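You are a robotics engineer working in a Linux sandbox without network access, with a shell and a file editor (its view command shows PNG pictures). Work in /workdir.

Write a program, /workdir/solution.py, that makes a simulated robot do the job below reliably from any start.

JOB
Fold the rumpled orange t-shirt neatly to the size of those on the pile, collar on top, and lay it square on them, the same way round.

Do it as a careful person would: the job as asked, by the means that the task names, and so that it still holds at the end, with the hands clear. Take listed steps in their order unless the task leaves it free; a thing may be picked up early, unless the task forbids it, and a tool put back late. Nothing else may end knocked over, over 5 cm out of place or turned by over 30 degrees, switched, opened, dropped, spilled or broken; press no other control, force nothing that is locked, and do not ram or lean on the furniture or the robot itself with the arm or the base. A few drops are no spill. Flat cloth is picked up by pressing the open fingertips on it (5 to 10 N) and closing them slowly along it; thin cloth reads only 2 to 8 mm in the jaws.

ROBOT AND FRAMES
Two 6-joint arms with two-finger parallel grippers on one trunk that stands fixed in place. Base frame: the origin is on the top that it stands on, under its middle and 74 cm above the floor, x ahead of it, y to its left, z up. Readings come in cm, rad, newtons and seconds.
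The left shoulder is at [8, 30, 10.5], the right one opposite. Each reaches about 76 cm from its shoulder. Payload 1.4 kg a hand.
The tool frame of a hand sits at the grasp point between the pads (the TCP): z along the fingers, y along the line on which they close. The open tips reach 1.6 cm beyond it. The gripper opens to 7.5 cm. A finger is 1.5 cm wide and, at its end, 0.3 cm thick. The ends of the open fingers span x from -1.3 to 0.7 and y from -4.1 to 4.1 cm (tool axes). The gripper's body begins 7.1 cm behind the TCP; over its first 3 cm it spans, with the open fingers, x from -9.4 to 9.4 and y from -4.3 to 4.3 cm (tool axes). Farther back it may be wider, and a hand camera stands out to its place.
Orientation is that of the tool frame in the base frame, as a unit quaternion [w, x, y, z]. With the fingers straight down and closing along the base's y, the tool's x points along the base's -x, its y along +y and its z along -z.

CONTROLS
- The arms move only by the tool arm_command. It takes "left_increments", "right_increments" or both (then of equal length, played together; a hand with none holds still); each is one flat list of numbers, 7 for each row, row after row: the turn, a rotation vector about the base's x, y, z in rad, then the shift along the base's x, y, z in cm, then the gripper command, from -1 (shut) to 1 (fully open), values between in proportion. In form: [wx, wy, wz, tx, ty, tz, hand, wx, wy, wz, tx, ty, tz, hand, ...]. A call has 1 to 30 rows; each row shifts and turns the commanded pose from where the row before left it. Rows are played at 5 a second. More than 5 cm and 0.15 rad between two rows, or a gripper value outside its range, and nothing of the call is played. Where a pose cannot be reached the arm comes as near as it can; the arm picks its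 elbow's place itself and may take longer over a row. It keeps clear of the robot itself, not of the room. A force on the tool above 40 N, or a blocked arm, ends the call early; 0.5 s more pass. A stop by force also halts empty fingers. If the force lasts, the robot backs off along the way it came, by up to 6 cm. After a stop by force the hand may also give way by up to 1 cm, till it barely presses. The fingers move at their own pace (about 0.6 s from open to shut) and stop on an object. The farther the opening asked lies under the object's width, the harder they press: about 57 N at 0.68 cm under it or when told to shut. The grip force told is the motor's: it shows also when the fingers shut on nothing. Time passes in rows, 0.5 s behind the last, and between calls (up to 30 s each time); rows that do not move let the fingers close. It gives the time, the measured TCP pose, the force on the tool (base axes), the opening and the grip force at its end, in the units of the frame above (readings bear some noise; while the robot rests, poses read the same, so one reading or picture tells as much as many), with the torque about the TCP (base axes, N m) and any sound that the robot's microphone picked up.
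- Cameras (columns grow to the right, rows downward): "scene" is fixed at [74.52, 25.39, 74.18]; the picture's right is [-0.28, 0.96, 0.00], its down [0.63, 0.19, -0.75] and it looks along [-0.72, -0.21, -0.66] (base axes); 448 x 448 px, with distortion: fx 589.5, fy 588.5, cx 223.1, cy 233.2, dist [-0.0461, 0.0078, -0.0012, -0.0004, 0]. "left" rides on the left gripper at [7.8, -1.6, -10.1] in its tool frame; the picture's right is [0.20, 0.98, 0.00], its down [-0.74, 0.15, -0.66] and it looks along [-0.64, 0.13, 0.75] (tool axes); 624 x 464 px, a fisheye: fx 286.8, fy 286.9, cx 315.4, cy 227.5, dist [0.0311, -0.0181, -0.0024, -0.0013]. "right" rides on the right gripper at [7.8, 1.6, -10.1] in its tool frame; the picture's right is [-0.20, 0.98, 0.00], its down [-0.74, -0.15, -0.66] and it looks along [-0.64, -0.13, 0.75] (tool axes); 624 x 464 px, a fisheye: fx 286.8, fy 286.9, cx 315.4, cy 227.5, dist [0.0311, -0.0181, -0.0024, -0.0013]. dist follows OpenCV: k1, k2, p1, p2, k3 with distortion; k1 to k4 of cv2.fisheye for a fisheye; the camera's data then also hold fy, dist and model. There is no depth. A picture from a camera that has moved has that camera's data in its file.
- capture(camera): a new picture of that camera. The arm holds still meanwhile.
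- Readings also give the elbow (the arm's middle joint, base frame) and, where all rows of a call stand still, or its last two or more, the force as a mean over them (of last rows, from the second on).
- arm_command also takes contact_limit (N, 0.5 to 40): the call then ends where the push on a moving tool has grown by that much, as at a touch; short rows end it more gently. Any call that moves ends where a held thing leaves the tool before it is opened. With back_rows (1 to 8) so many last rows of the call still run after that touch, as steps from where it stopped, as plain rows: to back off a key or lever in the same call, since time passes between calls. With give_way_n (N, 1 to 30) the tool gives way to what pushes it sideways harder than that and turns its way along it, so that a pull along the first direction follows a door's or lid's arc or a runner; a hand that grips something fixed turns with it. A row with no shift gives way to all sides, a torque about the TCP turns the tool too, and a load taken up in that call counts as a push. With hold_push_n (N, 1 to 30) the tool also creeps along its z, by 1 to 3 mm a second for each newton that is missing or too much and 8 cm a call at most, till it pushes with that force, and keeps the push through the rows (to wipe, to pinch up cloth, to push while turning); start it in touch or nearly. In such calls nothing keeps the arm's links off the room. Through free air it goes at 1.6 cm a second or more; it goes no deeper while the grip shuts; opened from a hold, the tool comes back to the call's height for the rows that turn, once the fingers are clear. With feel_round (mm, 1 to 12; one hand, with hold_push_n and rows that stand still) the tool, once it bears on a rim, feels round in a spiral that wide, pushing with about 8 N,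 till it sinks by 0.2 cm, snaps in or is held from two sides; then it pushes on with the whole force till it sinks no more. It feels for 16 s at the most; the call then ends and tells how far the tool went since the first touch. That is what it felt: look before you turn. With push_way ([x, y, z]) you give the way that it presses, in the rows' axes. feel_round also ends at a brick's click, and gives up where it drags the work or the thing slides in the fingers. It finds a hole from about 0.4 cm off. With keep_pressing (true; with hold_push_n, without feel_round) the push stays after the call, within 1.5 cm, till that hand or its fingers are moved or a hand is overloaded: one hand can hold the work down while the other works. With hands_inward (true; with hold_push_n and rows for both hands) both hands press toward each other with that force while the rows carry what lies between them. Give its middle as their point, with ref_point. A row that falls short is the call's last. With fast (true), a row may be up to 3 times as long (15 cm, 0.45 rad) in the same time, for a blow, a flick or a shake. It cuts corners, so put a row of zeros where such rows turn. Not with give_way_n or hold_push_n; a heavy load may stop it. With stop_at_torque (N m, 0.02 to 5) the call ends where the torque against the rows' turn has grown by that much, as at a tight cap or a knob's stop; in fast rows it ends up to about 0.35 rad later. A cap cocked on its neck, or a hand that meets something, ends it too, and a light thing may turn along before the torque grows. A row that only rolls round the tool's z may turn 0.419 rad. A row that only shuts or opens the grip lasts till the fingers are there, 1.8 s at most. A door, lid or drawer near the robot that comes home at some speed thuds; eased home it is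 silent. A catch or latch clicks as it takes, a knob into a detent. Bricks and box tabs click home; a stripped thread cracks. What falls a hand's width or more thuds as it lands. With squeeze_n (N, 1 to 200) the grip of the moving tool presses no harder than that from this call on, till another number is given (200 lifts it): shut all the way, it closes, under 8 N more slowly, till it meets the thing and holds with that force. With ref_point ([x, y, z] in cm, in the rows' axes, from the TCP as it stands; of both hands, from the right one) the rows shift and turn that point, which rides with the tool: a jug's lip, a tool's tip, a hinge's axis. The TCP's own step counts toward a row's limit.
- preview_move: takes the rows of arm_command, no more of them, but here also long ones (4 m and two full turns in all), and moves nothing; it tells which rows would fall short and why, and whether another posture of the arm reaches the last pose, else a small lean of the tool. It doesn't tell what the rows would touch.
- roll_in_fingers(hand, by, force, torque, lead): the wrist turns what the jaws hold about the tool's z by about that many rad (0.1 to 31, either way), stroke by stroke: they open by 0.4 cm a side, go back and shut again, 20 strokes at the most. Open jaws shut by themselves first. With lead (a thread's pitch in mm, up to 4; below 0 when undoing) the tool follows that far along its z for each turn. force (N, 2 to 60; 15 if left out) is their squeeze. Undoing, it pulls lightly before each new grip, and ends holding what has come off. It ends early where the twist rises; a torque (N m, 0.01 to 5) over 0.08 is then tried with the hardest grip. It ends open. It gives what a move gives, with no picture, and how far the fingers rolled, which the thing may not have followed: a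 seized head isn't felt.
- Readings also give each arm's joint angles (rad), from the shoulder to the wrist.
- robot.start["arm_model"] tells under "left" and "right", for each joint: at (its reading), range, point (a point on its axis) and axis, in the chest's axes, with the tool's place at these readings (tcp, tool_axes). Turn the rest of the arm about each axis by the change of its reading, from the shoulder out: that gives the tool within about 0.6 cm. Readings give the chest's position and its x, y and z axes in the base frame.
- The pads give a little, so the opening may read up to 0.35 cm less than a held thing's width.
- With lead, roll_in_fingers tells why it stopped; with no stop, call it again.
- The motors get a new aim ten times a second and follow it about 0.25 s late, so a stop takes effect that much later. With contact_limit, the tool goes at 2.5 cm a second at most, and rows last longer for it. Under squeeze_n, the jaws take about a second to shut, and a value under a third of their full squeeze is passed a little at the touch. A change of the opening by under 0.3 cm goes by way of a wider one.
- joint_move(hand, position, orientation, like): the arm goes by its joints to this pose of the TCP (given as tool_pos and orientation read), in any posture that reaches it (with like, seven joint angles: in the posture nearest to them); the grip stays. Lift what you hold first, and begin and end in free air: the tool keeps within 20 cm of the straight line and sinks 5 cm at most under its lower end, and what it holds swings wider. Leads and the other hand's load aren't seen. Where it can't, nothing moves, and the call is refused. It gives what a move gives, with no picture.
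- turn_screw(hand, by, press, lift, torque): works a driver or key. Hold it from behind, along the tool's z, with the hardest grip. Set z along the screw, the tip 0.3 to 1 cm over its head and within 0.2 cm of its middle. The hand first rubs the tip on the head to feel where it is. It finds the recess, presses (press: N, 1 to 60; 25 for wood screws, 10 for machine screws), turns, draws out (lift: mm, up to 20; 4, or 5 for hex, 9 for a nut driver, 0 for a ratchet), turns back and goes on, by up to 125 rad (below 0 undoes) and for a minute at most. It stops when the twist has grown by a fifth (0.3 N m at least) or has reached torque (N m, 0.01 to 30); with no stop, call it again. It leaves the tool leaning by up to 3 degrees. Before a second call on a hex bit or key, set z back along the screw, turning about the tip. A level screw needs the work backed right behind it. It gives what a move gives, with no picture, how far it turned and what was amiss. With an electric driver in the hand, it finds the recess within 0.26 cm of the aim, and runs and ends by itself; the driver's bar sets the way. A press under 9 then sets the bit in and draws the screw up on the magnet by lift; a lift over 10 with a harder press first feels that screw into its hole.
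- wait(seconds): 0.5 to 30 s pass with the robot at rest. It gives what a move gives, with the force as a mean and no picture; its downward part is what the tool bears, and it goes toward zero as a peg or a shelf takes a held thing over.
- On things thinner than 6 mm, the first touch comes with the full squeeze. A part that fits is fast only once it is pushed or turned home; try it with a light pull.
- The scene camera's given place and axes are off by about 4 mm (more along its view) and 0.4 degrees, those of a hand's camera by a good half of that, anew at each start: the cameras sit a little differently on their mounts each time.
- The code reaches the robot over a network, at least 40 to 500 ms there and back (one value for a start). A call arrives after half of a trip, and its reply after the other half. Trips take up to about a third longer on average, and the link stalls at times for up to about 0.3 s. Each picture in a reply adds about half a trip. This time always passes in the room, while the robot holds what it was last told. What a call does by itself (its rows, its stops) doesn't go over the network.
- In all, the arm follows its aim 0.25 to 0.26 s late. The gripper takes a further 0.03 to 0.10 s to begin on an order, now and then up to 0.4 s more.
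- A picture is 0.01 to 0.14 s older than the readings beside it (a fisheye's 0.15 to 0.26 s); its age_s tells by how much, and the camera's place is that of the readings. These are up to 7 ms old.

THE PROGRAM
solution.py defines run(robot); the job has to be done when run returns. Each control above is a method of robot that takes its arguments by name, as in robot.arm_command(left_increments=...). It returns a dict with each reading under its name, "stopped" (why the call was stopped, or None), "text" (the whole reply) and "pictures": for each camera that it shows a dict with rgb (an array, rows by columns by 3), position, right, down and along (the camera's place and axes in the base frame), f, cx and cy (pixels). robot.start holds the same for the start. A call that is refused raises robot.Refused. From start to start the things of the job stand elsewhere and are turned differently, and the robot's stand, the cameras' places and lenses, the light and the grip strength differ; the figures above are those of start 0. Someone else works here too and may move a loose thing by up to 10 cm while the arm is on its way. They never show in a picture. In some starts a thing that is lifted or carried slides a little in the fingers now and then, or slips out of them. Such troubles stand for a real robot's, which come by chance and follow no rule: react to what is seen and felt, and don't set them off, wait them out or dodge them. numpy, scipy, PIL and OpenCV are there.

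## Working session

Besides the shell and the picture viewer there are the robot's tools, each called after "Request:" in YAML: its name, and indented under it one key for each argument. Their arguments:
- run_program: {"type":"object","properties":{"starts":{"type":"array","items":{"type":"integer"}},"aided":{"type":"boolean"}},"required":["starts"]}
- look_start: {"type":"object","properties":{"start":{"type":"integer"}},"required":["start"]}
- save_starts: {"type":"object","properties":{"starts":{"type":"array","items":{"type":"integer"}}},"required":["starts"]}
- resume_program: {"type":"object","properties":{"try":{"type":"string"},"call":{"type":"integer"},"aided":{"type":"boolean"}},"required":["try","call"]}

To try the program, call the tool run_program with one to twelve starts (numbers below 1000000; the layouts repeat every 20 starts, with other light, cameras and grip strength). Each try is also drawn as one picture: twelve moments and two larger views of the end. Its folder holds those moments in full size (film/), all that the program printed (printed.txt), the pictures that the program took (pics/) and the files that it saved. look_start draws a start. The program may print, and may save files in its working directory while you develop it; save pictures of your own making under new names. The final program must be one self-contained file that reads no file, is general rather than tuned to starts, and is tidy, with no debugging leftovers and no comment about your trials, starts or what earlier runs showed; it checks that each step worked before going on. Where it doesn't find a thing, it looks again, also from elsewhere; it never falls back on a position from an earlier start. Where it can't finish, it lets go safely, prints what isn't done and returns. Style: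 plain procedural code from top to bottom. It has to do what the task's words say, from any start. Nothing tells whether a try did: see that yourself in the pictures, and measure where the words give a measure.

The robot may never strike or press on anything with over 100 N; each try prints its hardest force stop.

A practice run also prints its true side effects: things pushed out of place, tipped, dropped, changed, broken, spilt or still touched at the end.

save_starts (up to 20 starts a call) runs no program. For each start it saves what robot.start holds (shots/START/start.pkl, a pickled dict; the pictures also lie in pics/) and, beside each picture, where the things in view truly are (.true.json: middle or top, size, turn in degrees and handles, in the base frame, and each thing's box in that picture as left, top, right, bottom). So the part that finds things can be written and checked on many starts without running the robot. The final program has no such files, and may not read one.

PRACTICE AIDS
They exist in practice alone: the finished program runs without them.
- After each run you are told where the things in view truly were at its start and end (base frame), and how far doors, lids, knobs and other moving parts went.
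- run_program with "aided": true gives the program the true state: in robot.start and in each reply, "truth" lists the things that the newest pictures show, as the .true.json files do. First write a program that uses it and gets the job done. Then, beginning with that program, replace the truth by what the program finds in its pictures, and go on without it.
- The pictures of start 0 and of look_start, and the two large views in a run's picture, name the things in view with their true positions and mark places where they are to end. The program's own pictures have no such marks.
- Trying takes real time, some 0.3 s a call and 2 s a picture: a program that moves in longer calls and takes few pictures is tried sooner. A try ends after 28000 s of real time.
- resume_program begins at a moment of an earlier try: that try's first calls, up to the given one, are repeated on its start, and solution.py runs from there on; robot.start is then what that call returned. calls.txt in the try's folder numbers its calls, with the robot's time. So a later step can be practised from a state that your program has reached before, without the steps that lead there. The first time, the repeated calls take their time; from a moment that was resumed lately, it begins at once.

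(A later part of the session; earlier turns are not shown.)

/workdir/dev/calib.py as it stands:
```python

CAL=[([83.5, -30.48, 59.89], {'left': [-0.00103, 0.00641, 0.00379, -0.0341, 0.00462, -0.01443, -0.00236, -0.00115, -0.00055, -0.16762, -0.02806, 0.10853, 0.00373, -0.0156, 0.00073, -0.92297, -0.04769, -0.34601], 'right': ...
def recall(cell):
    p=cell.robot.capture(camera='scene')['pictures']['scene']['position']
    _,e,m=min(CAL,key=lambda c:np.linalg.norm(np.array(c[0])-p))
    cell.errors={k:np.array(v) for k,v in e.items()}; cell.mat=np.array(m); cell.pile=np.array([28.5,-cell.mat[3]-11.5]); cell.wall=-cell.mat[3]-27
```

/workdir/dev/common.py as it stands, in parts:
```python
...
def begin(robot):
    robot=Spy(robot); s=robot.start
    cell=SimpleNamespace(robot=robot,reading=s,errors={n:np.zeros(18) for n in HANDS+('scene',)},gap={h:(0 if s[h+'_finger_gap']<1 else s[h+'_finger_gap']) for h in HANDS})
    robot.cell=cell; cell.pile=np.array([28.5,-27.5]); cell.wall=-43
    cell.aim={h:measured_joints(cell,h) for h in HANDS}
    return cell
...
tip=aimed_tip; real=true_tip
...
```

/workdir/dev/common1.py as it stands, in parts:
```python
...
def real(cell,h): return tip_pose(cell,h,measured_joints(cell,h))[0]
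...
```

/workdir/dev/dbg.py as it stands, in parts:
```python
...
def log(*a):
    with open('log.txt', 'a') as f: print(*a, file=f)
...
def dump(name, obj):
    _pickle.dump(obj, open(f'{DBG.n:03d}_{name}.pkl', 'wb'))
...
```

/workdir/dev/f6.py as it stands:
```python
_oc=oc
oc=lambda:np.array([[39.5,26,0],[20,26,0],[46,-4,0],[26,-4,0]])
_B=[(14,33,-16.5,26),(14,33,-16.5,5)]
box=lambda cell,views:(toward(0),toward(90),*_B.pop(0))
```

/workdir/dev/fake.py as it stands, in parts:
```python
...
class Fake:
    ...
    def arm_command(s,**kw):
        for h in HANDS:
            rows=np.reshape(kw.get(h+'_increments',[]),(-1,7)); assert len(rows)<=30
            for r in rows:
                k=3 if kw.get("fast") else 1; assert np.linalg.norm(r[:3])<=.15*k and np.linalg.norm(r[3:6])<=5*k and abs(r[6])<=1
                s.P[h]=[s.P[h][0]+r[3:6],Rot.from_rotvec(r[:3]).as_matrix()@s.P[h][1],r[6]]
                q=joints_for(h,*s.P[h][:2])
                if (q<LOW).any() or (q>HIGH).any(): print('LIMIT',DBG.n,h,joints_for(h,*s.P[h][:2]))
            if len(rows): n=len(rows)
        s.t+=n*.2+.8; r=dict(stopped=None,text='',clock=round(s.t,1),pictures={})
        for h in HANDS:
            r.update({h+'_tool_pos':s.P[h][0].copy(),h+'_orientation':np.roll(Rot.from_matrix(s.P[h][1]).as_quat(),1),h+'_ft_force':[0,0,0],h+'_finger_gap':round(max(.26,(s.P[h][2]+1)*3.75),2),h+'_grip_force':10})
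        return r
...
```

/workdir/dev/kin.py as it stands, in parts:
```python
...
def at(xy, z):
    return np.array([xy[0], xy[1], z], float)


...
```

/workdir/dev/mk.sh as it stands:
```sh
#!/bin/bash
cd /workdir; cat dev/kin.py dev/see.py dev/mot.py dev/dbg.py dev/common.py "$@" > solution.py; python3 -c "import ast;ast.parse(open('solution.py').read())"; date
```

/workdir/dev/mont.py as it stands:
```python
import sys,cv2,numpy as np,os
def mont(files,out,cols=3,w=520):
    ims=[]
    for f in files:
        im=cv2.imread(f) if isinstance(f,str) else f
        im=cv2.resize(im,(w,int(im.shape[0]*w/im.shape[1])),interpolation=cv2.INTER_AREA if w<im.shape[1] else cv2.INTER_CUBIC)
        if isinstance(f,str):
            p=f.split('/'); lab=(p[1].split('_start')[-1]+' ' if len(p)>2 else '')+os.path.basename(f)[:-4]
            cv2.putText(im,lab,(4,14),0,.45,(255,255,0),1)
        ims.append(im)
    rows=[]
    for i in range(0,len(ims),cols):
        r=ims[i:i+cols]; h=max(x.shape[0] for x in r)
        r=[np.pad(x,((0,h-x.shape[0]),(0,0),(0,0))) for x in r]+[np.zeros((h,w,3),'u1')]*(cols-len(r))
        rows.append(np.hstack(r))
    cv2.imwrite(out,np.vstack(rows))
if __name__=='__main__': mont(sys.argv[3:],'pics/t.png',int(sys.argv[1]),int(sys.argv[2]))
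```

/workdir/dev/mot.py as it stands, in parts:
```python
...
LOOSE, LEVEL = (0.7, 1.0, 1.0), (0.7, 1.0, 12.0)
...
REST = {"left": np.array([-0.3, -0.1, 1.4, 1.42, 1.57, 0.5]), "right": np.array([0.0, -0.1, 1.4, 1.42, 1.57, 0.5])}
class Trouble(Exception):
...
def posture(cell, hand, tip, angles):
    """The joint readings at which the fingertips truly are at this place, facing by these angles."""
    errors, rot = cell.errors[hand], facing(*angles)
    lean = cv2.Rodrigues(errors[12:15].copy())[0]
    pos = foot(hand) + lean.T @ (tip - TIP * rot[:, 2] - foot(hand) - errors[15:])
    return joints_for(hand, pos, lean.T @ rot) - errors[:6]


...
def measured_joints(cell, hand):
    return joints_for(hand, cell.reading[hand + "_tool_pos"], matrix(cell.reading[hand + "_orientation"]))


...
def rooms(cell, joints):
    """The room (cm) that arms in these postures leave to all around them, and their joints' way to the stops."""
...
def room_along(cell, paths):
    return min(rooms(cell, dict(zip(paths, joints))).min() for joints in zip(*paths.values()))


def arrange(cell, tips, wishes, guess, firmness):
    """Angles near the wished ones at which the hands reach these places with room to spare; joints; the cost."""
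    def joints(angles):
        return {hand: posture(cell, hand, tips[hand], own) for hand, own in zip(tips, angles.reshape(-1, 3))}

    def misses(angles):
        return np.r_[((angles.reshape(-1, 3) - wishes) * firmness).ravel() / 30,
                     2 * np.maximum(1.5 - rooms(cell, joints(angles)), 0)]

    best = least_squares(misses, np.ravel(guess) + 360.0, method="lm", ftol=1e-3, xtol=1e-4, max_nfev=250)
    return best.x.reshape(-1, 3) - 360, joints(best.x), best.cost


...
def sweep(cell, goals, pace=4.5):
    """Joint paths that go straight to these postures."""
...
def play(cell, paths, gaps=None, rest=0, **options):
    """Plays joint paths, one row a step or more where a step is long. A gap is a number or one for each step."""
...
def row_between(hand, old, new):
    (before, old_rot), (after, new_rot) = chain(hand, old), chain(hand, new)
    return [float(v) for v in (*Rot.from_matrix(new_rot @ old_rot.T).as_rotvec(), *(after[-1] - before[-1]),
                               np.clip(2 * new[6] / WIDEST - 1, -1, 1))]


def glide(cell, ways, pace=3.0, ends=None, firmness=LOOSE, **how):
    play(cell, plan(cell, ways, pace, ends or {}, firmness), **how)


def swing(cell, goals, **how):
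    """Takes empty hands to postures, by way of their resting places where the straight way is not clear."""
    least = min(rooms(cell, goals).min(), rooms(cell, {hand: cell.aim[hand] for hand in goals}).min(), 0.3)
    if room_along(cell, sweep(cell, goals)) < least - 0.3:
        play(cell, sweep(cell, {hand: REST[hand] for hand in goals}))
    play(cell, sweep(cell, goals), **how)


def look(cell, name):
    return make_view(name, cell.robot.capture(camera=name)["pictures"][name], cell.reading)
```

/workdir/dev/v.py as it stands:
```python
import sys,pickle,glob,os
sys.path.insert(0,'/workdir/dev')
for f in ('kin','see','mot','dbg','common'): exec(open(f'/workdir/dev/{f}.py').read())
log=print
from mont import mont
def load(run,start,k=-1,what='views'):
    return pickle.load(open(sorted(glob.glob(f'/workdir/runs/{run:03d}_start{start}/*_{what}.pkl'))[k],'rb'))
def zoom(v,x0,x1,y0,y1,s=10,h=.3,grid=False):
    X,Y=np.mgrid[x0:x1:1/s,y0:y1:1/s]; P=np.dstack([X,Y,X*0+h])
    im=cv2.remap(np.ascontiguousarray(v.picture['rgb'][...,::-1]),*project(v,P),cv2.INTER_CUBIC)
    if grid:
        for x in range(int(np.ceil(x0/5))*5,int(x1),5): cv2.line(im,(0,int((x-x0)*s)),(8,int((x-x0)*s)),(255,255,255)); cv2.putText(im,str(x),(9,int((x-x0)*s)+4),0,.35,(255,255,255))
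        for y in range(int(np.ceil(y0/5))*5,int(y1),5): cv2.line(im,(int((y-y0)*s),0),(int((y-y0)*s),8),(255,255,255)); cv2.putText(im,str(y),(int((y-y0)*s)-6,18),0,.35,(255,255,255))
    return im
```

```bash
cd /workdir; python3 - <<'E'
s=open('dev/mot.py').read()
s=s.replace('''    best = least_squares(misses, np.ravel(guess) + 360.0, method="lm", ftol=1e-3, xtol=1e-4, max_nfev=250)
    return best.x.reshape(-1, 3) - 360, joints(best.x), best.cost
''','''    best = least_squares(lambda change: misses(np.ravel(guess) + change), np.zeros(np.size(guess)), x_scale=8,
                         ftol=1e-3, max_nfev=30)
    angles = guess + best.x.reshape(-1, 3)
    return angles, joints(angles), best.cost
''')
open('dev/mot.py','w').write(s)
E
cat > dev/dl.sh <<'E'
grep -v cap ${1:-/tmp/dry/log.txt} | sed 's/err[^|]*gap/g/g; s/real [0-9]*//; s/  */ /g; s/tip //g' | cut -c1-${2:-170}
E
chmod +x dev/dl.sh
dev/mk.sh dev/calib.py dev/e6.py dev/f6.py; time python3 dev/fake.py 8 2>&1 | tail -5; dev/dl.sh
```

```text
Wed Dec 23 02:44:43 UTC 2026
8 ok 100 s 45 calls
pinch [[-90. 0. 0.]
 [ 90. 0. 0.]] 0.0
# 2 t 3.2 rows 12 | l [42.6 29.2 8. ] [-90 0 0] g 3.5 | r [42.6 -8.3 8. ] [91 3 -5] g 3.5 
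# 3 t 6.2 rows 11 | l [42.6 29.2 -0.6] [-90 0 0] g 0.26 | r [42.6 -8.3 -0.6] [90 0 0] g 0.26 
# 4 t 10.0 rows 15 | l [54. 24.7 35. ] [-91 0 48] g 0.26 | r [ 54. -13.3 35. ] [ 96 0 -54] g 0.26 
# 6 t 13.8 rows 15 | l [25. 24.7 3. ] [-90 0 25] g 0.26 | r [ 25. -13.3 3. ] [ 90 0 -25] g 0.26 
# 7 t 16.0 rows 7 | l [15. 24.4 1. ] [-100 -2 -2] g 0.26 | r [ 13. -13. 1.] [ 85 -8 -23] g 0.26 
# 8 t 17.4 rows 3 | l [15. 24.4 1.3] [-100 -2 -2] g 2.5 | r [ 13. -13. 1.3] [ 85 -8 -23] g 2.5 
# 9 t 19.2 rows 5 | l [15. 24.4 9.3] [-91 -8 10] g 2.5 | r [ 13. -13. 9.3] [ 85 -8 -23] g 2.5 
# 10 t 25.0 rows 25 | l [29.5 17.8 39.2] [ 69 -16 -51] g 0.3 | r [21.1 -8.6 41. ] [-38 -16 55] g 0.3 
pinch [[-90. 0. 0.]
 [ 90. 0. -0.]] 0.0
# 14 t 30.4 rows 23 | l [38.5 24.5 8. ] [-90 0 0] g 3.5 | r [42.8 -3.5 8. ] [91 5 -7] g 3.5 
ROOM 0.5 [(124, 0.5)]
# 15 t 33.4 rows 11 | l [38.5 24.5 -0.6] [-90 0 0] g 0.26 | r [42.8 -3.5 -0.6] [90 0 0] g 0.26 
# 16 t 37.2 rows 15 | l [27.5 24.5 1. ] [-90 0 35] g 0.26 | r [21.2 -3.5 1. ] [ 90 0 -35] g 0.26 
# 17 t 38.6 rows 3 | l [27.5 24.5 1.3] [-90 0 35] g 2.5 | r [21.2 -3.5 1.3] [ 90 0 -35] g 2.5 
# 18 t 40.4 rows 5 | l [25.5 24.5 9.3] [-90 0 35] g 2.5 | r [19.2 -3.5 9.3] [ 90 0 -35] g 2.5 
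# 19 t 46.0 rows 24 | l [29.5 17.8 39.2] [ 69 -16 -51] g 0.3 | r [21.1 -8.6 41. ] [-38 -16 55] g 0.3 
pinch [[-98. -6. 0.]
 [ 78. 31. 0.]] 0.06
# 23 t 51.8 rows 25 | l [17.5 24.5 8. ] [-101 -9 3] g 3.5 | r [29.5 24.5 8. ] [79 38 2] g 3.5 
# 24 t 54.8 rows 11 | l [17.5 24.5 -0.6] [-98 -6 0] g 0.26 | r [29.5 24.5 -0.6] [78 31 0] g 0.26 
# 25 t 59.8 rows 21 | l [ 17.5 -13. 1.5] [-91 1 2] g 0.26 | r [ 29.5 -13. 1.5] [92 31 2] g 0.26 
# 26 t 61.2 rows 3 | l [ 17.5 -13. 1.8] [-91 2 2] g 3.0 | r [ 29.5 -13. 1.8] [92 31 2] g 3.0 
# 27 t 62.8 rows 4 | l [ 17.5 -13. 9.8] [-92 10 5] g 3.0 | r [ 29.5 -13. 9.8] [91 31 2] g 3.0 
ROOM -0.9 [(11, -0.3), (11, -0.9)]
# 28 t 67.0 rows 17 | l [33.3 36.7 24.2] [ 48 23 -13] g 3.0 | r [ 34.3 -27.4 24.6] [-33 22 17] g 3.0 
# 29 t 69.6 rows 9 | l [29.5 17.8 39.2] [ 69 -16 -51] g 0.3 | r [21.1 -8.6 41. ] [-38 -16 55] g 0.3 
pinch [[-163. 3. 1.]
 [ -20. 26. 0.]] 0.42
# 33 t 76.4 rows 30 | l [ 30. -13.5 8. ] [-162 4 9] g 5.0 | r [ 17. -13.5 8. ] [-20 27 1] g 5.0 
ROOM 0.4 [(69, 0.4)]
# 34 t 79.4 rows 11 | l [ 30. -13.5 -0.8] [-163 3 1] g 0.26 | r [ 17. -13.5 -0.8] [-20 26 0] g 0.26 
# 35 t 82.6 rows 12 | l [30. -1.5 24. ] [-163 -6 22] g 0.26 | r [17. -1.5 24. ] [-5 30 18] g 0.26 
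# 37 t 88.4 rows 25 | l [ 39.5 -20.8 28. ] [-72 64 1] g 0.26 | r [ 39.5 -33.8 28. ] [ 72 3 -32] g 0.26 
# 39 t 92.4 rows 16 | l [ 20. -20.8 6.5] [-80 35 0] g 0.26 | r [ 20. -33.8 6.5] [68 -6 0] g 0.26 
# 40 t 93.8 rows 3 | l [ 20. -20.8 6.8] [-80 35 0] g 3.0 | r [ 20. -33.8 6.8] [68 -6 0] g 3.0 
# 41 t 95.4 rows 4 | l [ 20. -20.8 14.8] [-80 36 0] g 3.0 | r [ 20. -33.8 14.8] [ 64 4 -19] g 3.0 
# 42 t 100.2 rows 20 | l [29.5 17.8 39.2] [ 69 -16 -51] g 0.3 | r [21.1 -8.6 41. ] [-38 -16 55] g 0.3 
real	0m7.935s
user	0m7.727s
sys	0m0.181s
```

```bash
cd /workdir; python3 - <<'E'
s=open('dev/mot.py').read()
a=s.index('def swing'); b=s.index('def look')
s=s[:a]+'''def swing(cell, goals, **how):
    """Takes empty hands to postures; where the straight way is not clear, they first draw back one by one."""
    def retreat(hand):
        return sweep(cell, {hand: REST[hand]})

    for hand in sorted(goals, key=lambda hand: -room_along(cell, retreat(hand))):
        least = min(rooms(cell, goals).min(), rooms(cell, cell.aim).min(), 0.3)
        if room_along(cell, sweep(cell, goals)) < least - 0.3:
            play(cell, retreat(hand))
    play(cell, sweep(cell, goals), **how)


'''+s[b:]
open('dev/mot.py','w').write(s)
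E
dev/mk.sh dev/calib.py dev/e6.py dev/f6.py; python3 dev/fake.py 8 2>&1 | tail -5; dev/dl.sh | grep -A1 ROOM; dev/mk.sh dev/calib.py dev/e6.py
```

```text
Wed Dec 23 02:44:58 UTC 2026
8 ok 104 s 46 calls
ROOM 0.5 [(124, 0.5)]
# 15 t 33.4 rows 11 | l [38.5 24.5 -0.6] [-90 0 0] g 0.26 | r [42.8 -3.5 -0.6] [90 0 0] g 0.26 
--
ROOM -0.5 [(11, 0.2), (11, -0.3), (11, -0.5), (11, -0.2), (11, 0.4)]
# 28 t 66.6 rows 15 | r [ 34.3 -27.4 24.6] [-33 22 17] g 3.0 
ROOM -0.8 [(11, -0.8)]
# 29 t 70.8 rows 17 | l [33.3 36.7 24.2] [ 48 23 -13] g 3.0 
--
ROOM 0.4 [(69, 0.4)]
# 35 t 83.2 rows 11 | l [ 30. -13.5 -0.8] [-163 3 1] g 0.26 | r [ 17. -13.5 -0.8] [-20 26 0] g 0.26 
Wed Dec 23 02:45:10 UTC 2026
```

Request:
resume_program:
  try: "008_start8"
  call: 58
  aided: true

```text
start 8: the program crashed; ended at 149 s after 16 calls; force stops 0; side effects: club pile was pushed out of place; picture: runs/010_start8/film.png
truly, at the start (base frame, cm): orange t-shirt middle [19.4, 8.9, 2.4], its own corners (two of the hem, then the upper outer ends) [[17.5, 11.3, 0.1], [17.3, 8.8, 0.1], [23.5, 5.4, 0.1], [11.3, 7.0, 0.7]], the middle of its top edge [24.9, 11.4, 1.0], 23% lying open; folded orange t-shirt middle [28.5, -27.5, 3.1], turned 91.0 degrees; cool pack middle [36.2, 50.5, 0.8], turned -179.0 degrees; test strip box middle [24.2, 50.7, 0.9], turned 178.0 degrees; pond sample flask middle [12.5, 50.5, 1.0], turned -178.0 degrees; blue mailer left inner wall middle [27.6, 61.5, 0.2], turned to 0.0 degrees (shut 90.0, open 0.0); blue mailer left wall top middle [27.6, 65.1, 0.2], turned to 0.0 degrees (shut 90.0, open 0.0); blue mailer left front ear middle [37.0, 69.8, 0.2], turned to -0.0 degrees (shut 90.0, open 0.0); blue mailer left outer wall middle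 [27.6, 68.8, 0.2], turned to 0.0 degrees (shut 90.0, open 0.0)
truly, at the end (base frame, cm): orange t-shirt middle [34.1, -10.5, 0.3], its own corners (two of the hem, then the upper outer ends) [[48.0, -16.9, -2.3], [47.3, 0.2, -12.5], [41.6, -23.7, 0.4], [25.8, -4.5, 1.8]], the middle of its top edge [21.2, -15.7, 0.8], 36% lying open; folded orange t-shirt middle [24.2, -27.9, 3.1], turned 125.0 degrees; folded orange t-shirt middle [23.9, -28.3, 1.0], turned 123.0 degrees
truly, parts that move: blue mailer left inner wall turns from 90 (shut) to 0 (open) degrees: 0 at the start, 0 to 0 on the way, 0 at the end; blue mailer left wall top turns from 90 (shut) to 0 (open) degrees: 0 at the start, 0 to 0 on the way, 0 at the end; blue mailer left front ear turns from 90 (shut) to 0 (open) degrees: -0 at the start, -0 to -0 on the way, -0 at the end; blue mailer left outer wall turns from 90 (shut) to 0 (open) degrees: 0 at the start, 0 to 0 on the way, 0 at the end
Traceback (most recent call last):
  File "solution.py", line 630, in run
    flap2(cell,{'left':33,'right':32})
    ~~~~~^^^^^^^^^^^^^^^^^^^^^^^^^^^^^
  File "solution.py", line 605, in flap2
    glide(cell,{h:arc(p,np.array([2*xf[h]-p[0],p[1]]),0.75*(p[0]-xf[h]),1.0) for h,p in P.items()},pace=2,ends={'left':(-90,0,35),'right':(90,0,-35)})
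    ~~~~~^^^^^^^^^^^^^^^^^^^^^^^^^^^^^^^^^^^^^^^^^^^^^^^^^^^^^^^^^^^^^^^^^^^^^^^^^^^^^^^^^^^^^^^^^^^^^^^^^^^^^^^^^^^^^^^^^^^^^^^^^^^^^^^^^^^^^^^^^^^^^
  File "solution.py", line 452, in glide
    play(cell, plan(cell, ways, pace, ends or {}, firmness), **how)
    ~~~~^^^^^^^^^^^^^^^^^^^^^^^^^^^^^^^^^^^^^^^^^^^^^^^^^^^^^^^^^^^
  File "solution.py", line 511, in play
    _play(cell,paths,**how)
    ~~~~~^^^^^^^^^^^^^^^^^^
  File "solution.py", line 442, in play
    raise Trouble(cell.reading["stopped"] or "a move fell short")
<run_path>.Trouble: a move fell short
```

```bash
cd /workdir; cat runs/010_start8/log.txt | sed 's/.centre.*own_corners//; s/  */ /g' | cut -c1-330
```

```text
# 1 cap scene {': [[46.9, 30.6, -2.5], [22.3, 27.1, 2.2], [16.3, -6.0, 2.9], [47.3, -1.9, -11.9]], 'lies_open': 0.79, 'neck': [33.1, -10.8, 0.2]}
pinch [[-90. 0. 0.]
 [ 90. 0. 0.]] 0.0
# 2 t 104.7 real 379 rows 23 | l tip [42.4 29.2 9.1] [-89 0 0] err [-0.2 -0. 1.1] F [-1 -1 2] gap 3.54 | r tip [42. -8.8 8.6] [90 3 -4] err [-0.5 -0.5 0.6] F [-1 -1 -1] gap 3.54
# 3 t 113.2 real 418 rows 11 | l tip [42.4 29.1 0.1] [-89 0 0] err [-0.2 -0.1 0.7] F [ 0 -1 0] gap 0.0 | r tip [42.5 -8.5 0.1] [90 0 0] err [-0.1 -0.2 0.7] F [-1 -1 1] gap 0.29
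# 4 t 117.0 real 442 rows 15 | l tip [53.8 24.4 35.5] [-91 1 48] err [-0.2 -0.3 0.5] F [-2 1 -1] gap 0.0 | r tip [ 53.5 -13.2 34.8] [ 96 1 -52] err [-0.5 0.1 -0.2] F [2 3 4] gap 0.29
# 5 cap scene {': [[51.4, -12.8, -3.3], [47.3, -5.6, -10.1], [54.9, -17.1, 1.2], [59.8, -12.2, 21.9]], 'lies_open': 0.14, 'neck': [56.4, -16.3, 27.2]}
# 6 t 120.9 real 466 rows 15 | l tip [25.1 24.2 3.7] [-90 1 25] err [ 0.1 -0.5 0.7] F [3 0 2] gap 0.0 | r tip [ 25.5 -13. 3.5] [ 90 1 -26] err [0.5 0.3 0.4] F [3 3 1] gap 0.26
# 7 t 123.3 real 485 rows 7 | l tip [14.7 24.5 1.3] [-98 -3 -3] err [-0.3 0. 0.3] F [-1 1 -1] gap 0.0 | r tip [ 13.4 -13.5 1.6] [ 85 -7 -24] err [ 0.3 -0.5 0.6] F [ 2 -4 -1] gap 0.26
# 8 t 124.7 real 494 rows 3 | l tip [14.7 24.5 1.5] [-99 -3 -3] err [-0.3 0.1 0.2] F [-2 0 -1] gap 2.46 | r tip [ 12.9 -13.5 1.5] [ 85 -8 -23] err [-0.1 -0.4 0.2] F [ 1 -1 -1] gap 2.53
# 9 t 126.7 real 500 rows 6 | l tip [14.5 24.4 9.4] [-90 -8 9] err [-0.4 -0. 0.2] F [-1 0 -4] gap 2.46 | r tip [ 12.9 -13.4 9.4] [ 85 -8 -23] err [-0.1 -0.3 0.1] F [ 1 0 -2] gap 2.53
# 10 t 132.4 real 504 rows 25 | l tip [29.2 17.7 39.4] [ 69 -16 -51] err [-0.3 -0.1 0.1] F [-2 -1 -3] gap 0.33 | r tip [21.2 -8.7 41. ] [-38 -15 55] err [ 0.1 -0.1 0. ] F [-1 0 -3] gap 0.26
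# 11 cap left {': [[48.6, -16.9, -1.8], [47.3, 0.1, -12.5], [41.6, -23.7, 0.4], [25.8, -4.4, 1.8]], 'lies_open': 0.36, 'neck': [21.2, -15.8, 0.9]}
# 12 cap right {': [[48.6, -16.9, -1.8], [47.3, 0.1, -12.5], [41.6, -23.7, 0.4], [25.8, -4.4, 1.8]], 'lies_open': 0.36, 'neck': [21.2, -15.8, 0.9]}
# 13 cap scene {': [[48.6, -16.9, -1.8], [47.3, 0.1, -12.5], [41.6, -23.7, 0.4], [25.8, -4.4, 1.8]], 'lies_open': 0.36, 'neck': [21.2, -15.8, 0.9]}
pinch [[-80. 45. 0.]
 [ 78. 12. 0.]] 1.26
# 14 t 137.5 real 513 rows 18 | l tip [ 48.5 -17. 9.4] [-74 48 1] err [0.9 1.4 1.4] F [-4 6 -1] gap 3.52 | r tip [ 39. -23.9 8.6] [76 12 1] err [-0.6 -0.7 0.7] F [ 0 -2 1] gap 3.45
ROOM -0.3 [(62, -0.3)]
# 15 t 146.0 real 547 rows 11 | l tip [ 47.6 -18.2 0.2] [-79 45 -1] err [-0. 0.2 0.7] F [ 2 -1 0] gap 0.0 | r tip [ 39.4 -23.6 -0.1] [77 12 0] err [-0.2 -0.4 0.5] F [-1 -2 0] gap 0.0
# 16 t 149.2 real 559 rows 23 | l tip [ 43.3 -18.1 5.8] [-82 39 4] err [25.1 0.4 4.4] F [-4 3 -2] gap 0.0 | r tip [ 36.6 -23.7 4.1] [82 16 -8] err [12. 0.1 3.3] F [3 2 1] gap 0.0 left hand out of reach, approached as far as the arm can: row 5 (row 5: the arm would meet the other arm; short by 1.5 cm and 0.052 rad)
```

View /workdir/runs/010_start8/film.png

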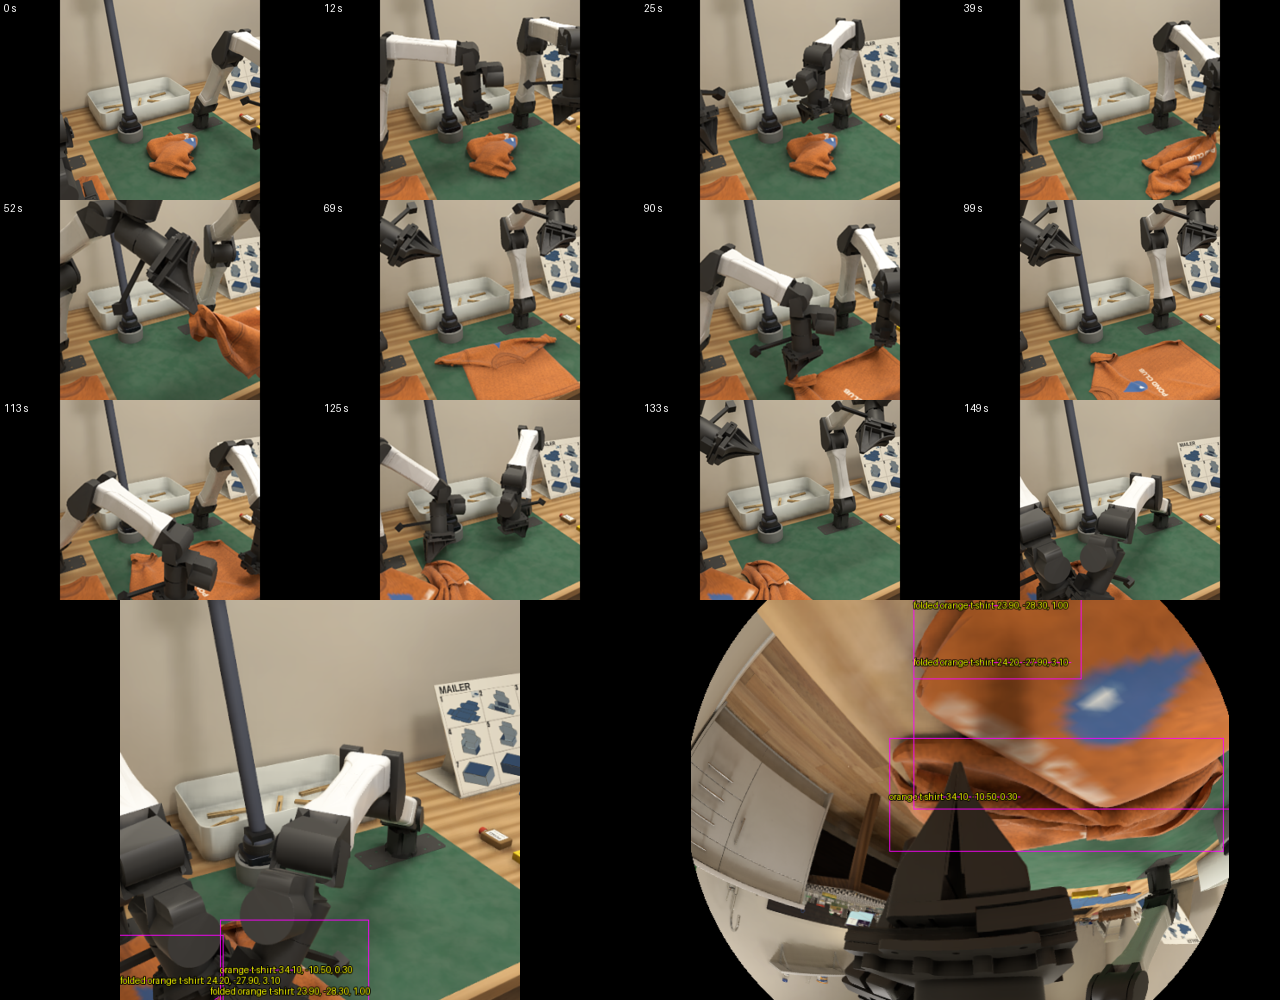

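```bash
cd /workdir; for s in 0 5 7 12 14; do grep -B1 'rows 11' runs/008_start$s/log.txt | grep -o ' t [0-9.]*' | tr '\n' ' '; echo; done
cat > dev/e7.py <<'E'

def run(robot):
    cell=begin(robot); recall(cell); D=[]
    def rec(h): r=cell.reading; D.append((h,cell.aim[h].copy(),measured_joints(cell,h),np.array(r[h+'_ft_force']),np.array(r[h+'_ft_torque']),real(cell,h),tip(cell,h)))
    for L,R in ((([20,33],(-90,0,0)),([15,-13],(90,0,0))),(([30,33],(0,0,0)),([30,-12],(30,0,0))),(([41,30],(-90,0,0)),([41,-8],(90,0,0))),(([40,38],(90,0,0)),([41,12],(50,20,0))),(([41,-12],(-50,20,0)),([12,-13],(30,0,0)))):
        S={'left':L,'right':R}; W=np.array([L[1],R[1]],float)
        A=arrange(cell,{h:at(S[h][0],0) for h in S},W,W,LEVEL)[0]
        J=lambda z:{h:posture(cell,h,at(S[h][0],z),a) for h,a in zip(S,A)}
        swing(cell,arrange(cell,{h:at(S[h][0],12) for h in S},A,A,LOOSE)[1],gaps={h:3.5 for h in S})
        for z in (4,2,0,-1,-2,-3,-2,-1,0,2,4):
            play(cell,{h:[q] for h,q in J(z).items()},rest=2)
            for h in S: rec(h)
        glide(cell,{h:[at(S[h][0],12)] for h in S})
    dump('stiff',D)
E
dev/mk.sh dev/calib.py dev/e7.py; python3 dev/fake.py 8 2>&1 | tail -3;  dev/dl.sh | grep -A1 ROOM
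```

```text
 t 25.9  t 34.4  t 52.9  t 56.3  t 79.8  t 84.3 
 t 21.4  t 24.2  t 27.8  t 45.1  t 48.7  t 71.3  t 84.1 
 t 27.4  t 31.5  t 52.1  t 55.9  t 81.2  t 88.3 
 t 26.8  t 35.0  t 54.3  t 57.8  t 81.1  t 89.3 
 t 25.9  t 29.5  t 47.8  t 51.3  t 74.5  t 78.8 
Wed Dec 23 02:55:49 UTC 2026
    def rec(h): r=cell.reading; D.append((h,cell.aim[h].copy(),measured_joints(cell,h),np.array(r[h+'_ft_force']),np.array(r[h+'_ft_torque']),real(cell,h),tip(cell,h)))
                                                                                                                           ~^^^^^^^^^^^^^^^^
KeyError: 'left_ft_torque'
```

Request:
run_program:
  starts: [8]
  aided: true

```text
start 8: the program ran to its end; ended at 94 s after 66 calls; force stops 0; side effects: none; picture: runs/011_start8/film.png
truly, at the start (base frame, cm): orange t-shirt middle [19.4, 8.9, 2.4], its own corners (two of the hem, then the upper outer ends) [[17.5, 11.3, 0.1], [17.3, 8.8, 0.1], [23.5, 5.4, 0.1], [11.3, 7.0, 0.7]], the middle of its top edge [24.9, 11.4, 1.0], 23% lying open; folded orange t-shirt middle [28.5, -27.5, 3.1], turned 91.0 degrees; cool pack middle [36.2, 50.5, 0.8], turned -179.0 degrees; test strip box middle [24.2, 50.7, 0.9], turned 178.0 degrees; pond sample flask middle [12.5, 50.5, 1.0], turned -178.0 degrees; blue mailer left inner wall middle [27.6, 61.5, 0.2], turned to 0.0 degrees (shut 90.0, open 0.0); blue mailer left wall top middle [27.6, 65.1, 0.2], turned to 0.0 degrees (shut 90.0, open 0.0); blue mailer left front ear middle [37.0, 69.8, 0.2], turned to -0.0 degrees (shut 90.0, open 0.0); blue mailer left outer wall middle [27.6, 68.8, 0.2], turned to 0.0 degrees (shut 90.0, open 0.0)
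truly, at the end (base frame, cm): orange t-shirt middle [19.4, 8.9, 2.4], its own corners (two of the hem, then the upper outer ends) [[17.5, 11.3, 0.1], [17.3, 8.8, 0.1], [23.5, 5.4, 0.1], [11.3, 7.0, 0.7]], the middle of its top edge [24.9, 11.4, 1.0], 23% lying open; folded orange t-shirt middle [28.5, -27.5, 3.1], turned 91.0 degrees; folded orange t-shirt middle [27.5, -27.9, 1.0], turned 89.0 degrees; washing basket middle [-20.5, 13.0, 4.3], turned -90.0 degrees
truly, parts that move: blue mailer left inner wall turns from 90 (shut) to 0 (open) degrees: 0 at the start, 0 to 0 on the way, 0 at the end; blue mailer left wall top turns from 90 (shut) to 0 (open) degrees: 0 at the start, 0 to 0 on the way, 0 at the end; blue mailer left front ear turns from 90 (shut) to 0 (open) degrees: -0 at the start, -0 to -0 on the way, -0 at the end; blue mailer left outer wall turns from 90 (shut) to 0 (open) degrees: 0 at the start, 0 to 0 on the way, 0 at the end; blue mailer front wall turns from 90 (shut) to 0 (open) degrees: 0 at the start, 0 to 0 on the way, 0 at the end
```

```bash
cd /workdir; sed -i "s/h+'_ft_force':\[0,0,0\]/h+'_ft_force':[0,0,0],h+'_ft_torque':[0,0,0]/" dev/fake.py; python3 - <<'E'
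exec(open('/workdir/dev/v.py').read())
D=load(11,8,-1,'stiff')
T=[];E=[]
for h,qa,qm,F,M,p,pa in D:
    J=np.array([row_between(h,np.r_[qm,0],np.r_[qm+1e-4*e,0])[:6] for e in np.eye(6)])/1e-4
    T.append(J[:,:3]@M+J[:,3:]@F/100); E.append(qm-qa)
T=np.array(T);E=np.array(E)
for j in range(6):
    c=np.polyfit(E[:,j],T[:,j],1); print(j,c,'res',np.std(T[:,j]-np.polyval(c,E[:,j])).round(2),'Estd',E[:,j].std().round(4))
for k,hh in ((0,0),(2,0),(2,1),(3,1),(4,0)):
    for i in range(22*k+hh,22*k+22,2):
        h,qa,qm,F,M,p,pa=D[i]; print(h[0],pa.round(1),(p-pa*[1,1,0]),F,(1000*E[i]).round().astype(int))
E
```

```text
0 [27.27 -0.03] res 0.25 Estd 0.0032
1 [10.13 -0.91] res 1.65 Estd 0.0364
2 [ 9.55 -1.04] res 1.54 Estd 0.0777
3 [-0.31  0.15] res 0.67 Estd 0.0519
4 [0.62 0.02] res 0.13 Estd 0.0053
5 [ 2.81 -0.01] res 0.06 Estd 0.0055
l [20. 33.  4.] [ 0.05 -0.08  4.34] [ 0.8 -2.3  2.7] [ 14 -10  -7   8   8  18]
l [20. 33.  2.] [ 0.15 -0.02  2.38] [-0.1 -0.9  1.1] [ 12  -6 -11   9   9  13]
l [20. 33.  0.] [0.17 0.06 0.37] [ 0.6 -0.2  1.3] [  6  -8 -10  10   9   8]
l [20. 33. -1.] [ 0.07  0.07 -0.3 ] [-0.5 -2.1  9.5] [  4 -14 -21  31   8   7]
l [20. 33. -2.] [-0.    0.06 -0.47] [-0.5 -3.1 19.8] [  5 -25 -51  82   8   9]
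l [20. 33. -3.] [-0.19  0.1  -0.61] [-2.7 -3.2 31.9] [  4 -49 -75 138   9   7]
l [20. 33. -2.] [-0.01  0.06 -0.46] [-0.3 -1.8 20.9] [  6 -23 -52  83   9   9]
l [20. 33. -1.] [ 0.06  0.06 -0.31] [-0.9 -1.9  8.1] [  7 -10 -22  31  10  12]
l [20. 33.  0.] [-0.34  0.18 -0.26] [-0.3 -0.3 -2. ] [ 1  6 10 -2  9  4]
l [20. 33.  2.] [-0.24  0.13  1.76] [ 0.5  0.  -1.8] [ 4  5  9 -3  9  4]
l [20. 33.  4.] [-0.27  0.14  3.73] [-0.3 -0.3 -2. ] [ 3  3 11 -3  9  6]
l [41. 30.  4.] [0.25 0.01 4.53] [-2.7  0.5  0.1] [  0 -10  -8   2   3   2]
l [41. 30.  2.] [0.08 0.02 2.6 ] [1.5 0.  1.8] [  0 -12  -8  10   2   4]
l [41. 30. -0.] [0.13 0.04 0.47] [ 1.2 -0.2  1.3] [ 0 -9 -7  7  3  4]
l [41. 30. -1.] [ 0.1   0.1  -0.27] [0.7 0.  4. ] [ -2 -14 -10  16   3   3]
l [41. 30. -2.] [ 0.1   0.07 -0.31] [ 2.  -0.3  9.4] [ -1 -29 -30  50   3   3]
l [41. 30. -3.] [ 0.1   0.13 -0.34] [ 2.4 -1.7 15.2] [  0 -50 -39  75   8   3]
l [41. 30. -2.] [ 0.1   0.11 -0.3 ] [-0.1 -0.9  9.8] [  1 -35 -21  41   8   4]
l [41. 30. -1.] [ 0.11  0.12 -0.26] [-2.6  0.3  3.2] [  0 -20  -1   6   8   3]
l [41. 30. -0.] [-0.19  0.14  0.02] [-1.6  0.7  0. ] [ 1 -7 11 -5  9  3]
l [41. 30.  2.] [-0.42  0.15  1.24] [ 0.2  1.2 -1.5] [ 0 12 15 -7  5  3]
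l [41. 30.  4.] [-0.16  0.06  3.5 ] [-1.4 -0.2 -1.5] [ 2 12  5 -2  6  3]
r [41. -8.  4.] [0.02 0.04 4.76] [-0.4  0.2  0.9] [  4 -19   2   2   9   1]
r [41. -8.  2.] [0.12 0.08 2.72] [-0.1  0.4  0.9] [  3 -15  -3   3   9   0]
r [41. -8.  0.] [0.13 0.08 0.78] [-0.7  0.6  1.4] [  3 -19   1   1   8   1]
r [41. -8. -1.] [ 0.11  0.05 -0.14] [1.1 2.1 2.6] [  3 -20  -1   5   9   1]
r [41. -8. -2.] [ 0.09  0.04 -0.17] [4.3 4.6 8.8] [  3 -29 -23  37   9   1]
r [41. -8. -3.] [ 0.09  0.05 -0.18] [ 2.7  4.4 11.6] [  3 -44 -38  63   8   1]
r [41. -8. -2.] [ 0.11  0.06 -0.16] [0.1 0.7 7.3] [  3 -33 -18  31   8   1]
r [41. -8. -1.] [ 0.12  0.04 -0.13] [-1.2  0.1  2.7] [  2 -24   6  -1   8   1]
r [41. -8.  0.] [-0.2  -0.19  0.03] [-4.4 -3.4 -1.1] [  3 -16  28 -15   9   1]
r [41. -8.  2.] [-0.14 -0.14  1.7 ] [-3.1 -2.  -1.1] [  3  -2  18 -11  10   2]
r [41. -8.  4.] [-0.16 -0.14  3.36] [-1.8 -1.  -1.4] [  4   6  18 -11   9   0]
r [40.4 11.2  3.6] [-0.26 -0.52  3.06] [-0.2 -2.3  0. ] [  -1 -154  335 -145    3   -4]
r [40.9 11.9  2. ] [0.46 0.31 3.2 ] [-0.7 -2.5  0.4] [ -2 -41  40 -36   3  -5]
r [41. 12. -0.] [-0.01 -0.24  0.31] [5.6 7.1 3.8] [ -1  25 -64  51   3  -5]
r [41. 12. -1.] [-0.05 -0.28  0.26] [-4.5 -6.4  1.9] [ -2 -24  -2  22   1  -5]
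r [41. 12. -2.] [-0.2  -0.37  0.18] [2.7 1.8 7.1] [ -1 -39 -10  43   3  -4]
r [41. 12. -3.] [-0.22 -0.39  0.14] [-0.5 -1.7 10. ] [ -1 -45 -36  72   1  -4]
r [41. 12. -2.] [-0.15 -0.33  0.19] [-4.2 -5.9  4.4] [ -2 -46   5  30   0  -4]
r [41. 12. -1.] [-0.07 -0.28  0.24] [-3.4 -4.6  2. ] [ -2 -21  -9  27   0  -6]
r [41. 12. -0.] [ 0.04 -0.16  0.33] [-1.7 -2.  -0.7] [-2 -8  3  4  0 -5]
r [40.9 11.9  2. ] [-0.05 -0.3   1.59] [1.6 2.1 0. ] [ -2 -14  42 -15   0  -5]
r [40.4 11.2  3.6] [ 0.07 -0.19  3.54] [-5.8 -7.1 -2.2] [  -3 -221  455 -232   -1   -6]
l [ 40.4 -11.3   3.7] [ 0.08 -0.02  4.72] [ 0.6 -0.1  1.4] [  -4 -208  383 -194   -7    4]
l [ 41. -12.   2.] [-0.16  0.17  2.7 ] [-1.   1.9  1.2] [ -2 -35  41  -9  -5   6]
l [ 41. -12.  -0.] [-0.03  0.03  0.16] [ 2.4 -2.2  2.7] [ -2   2 -11  10  -5   7]
l [ 41. -12.  -1.] [-0.01  0.06  0.13] [ 3.8 -5.1  5.5] [ -3  -5 -34  34  -5   6]
l [ 41. -12.  -2.] [-0.05  0.03  0.09] [ 3.  -3.   7.6] [ -2 -35 -13  29  -5   6]
l [ 41. -12.  -3.] [-0.02  0.04  0.05] [ 4.  -4.   9.8] [ -3 -47 -26  48  -4   7]
l [ 41. -12.  -2.] [-0.03  0.03  0.08] [-3.6  4.7  3.9] [ -2 -49  16   8  -4   7]
l [ 41. -12.  -1.] [-0.04  0.03  0.12] [-4.2  5.3  0.5] [ -2 -41  37 -15  -5   6]
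l [ 41. -12.  -0.] [-0.05  0.01  0.41] [-4.6  4.8 -0.5] [ -2 -26  37 -20  -5   4]
l [ 41. -12.   2.] [ 0.04 -0.03  2.53] [-1.6  2.2 -0.7] [ -2 -49  78 -43  -5   6]
l [ 40.4 -11.3   3.7] [ 0.09 -0.02  2.51] [ 2.5 -2.2 -0.3] [  -3 -151  356 -190   -5    5]
```

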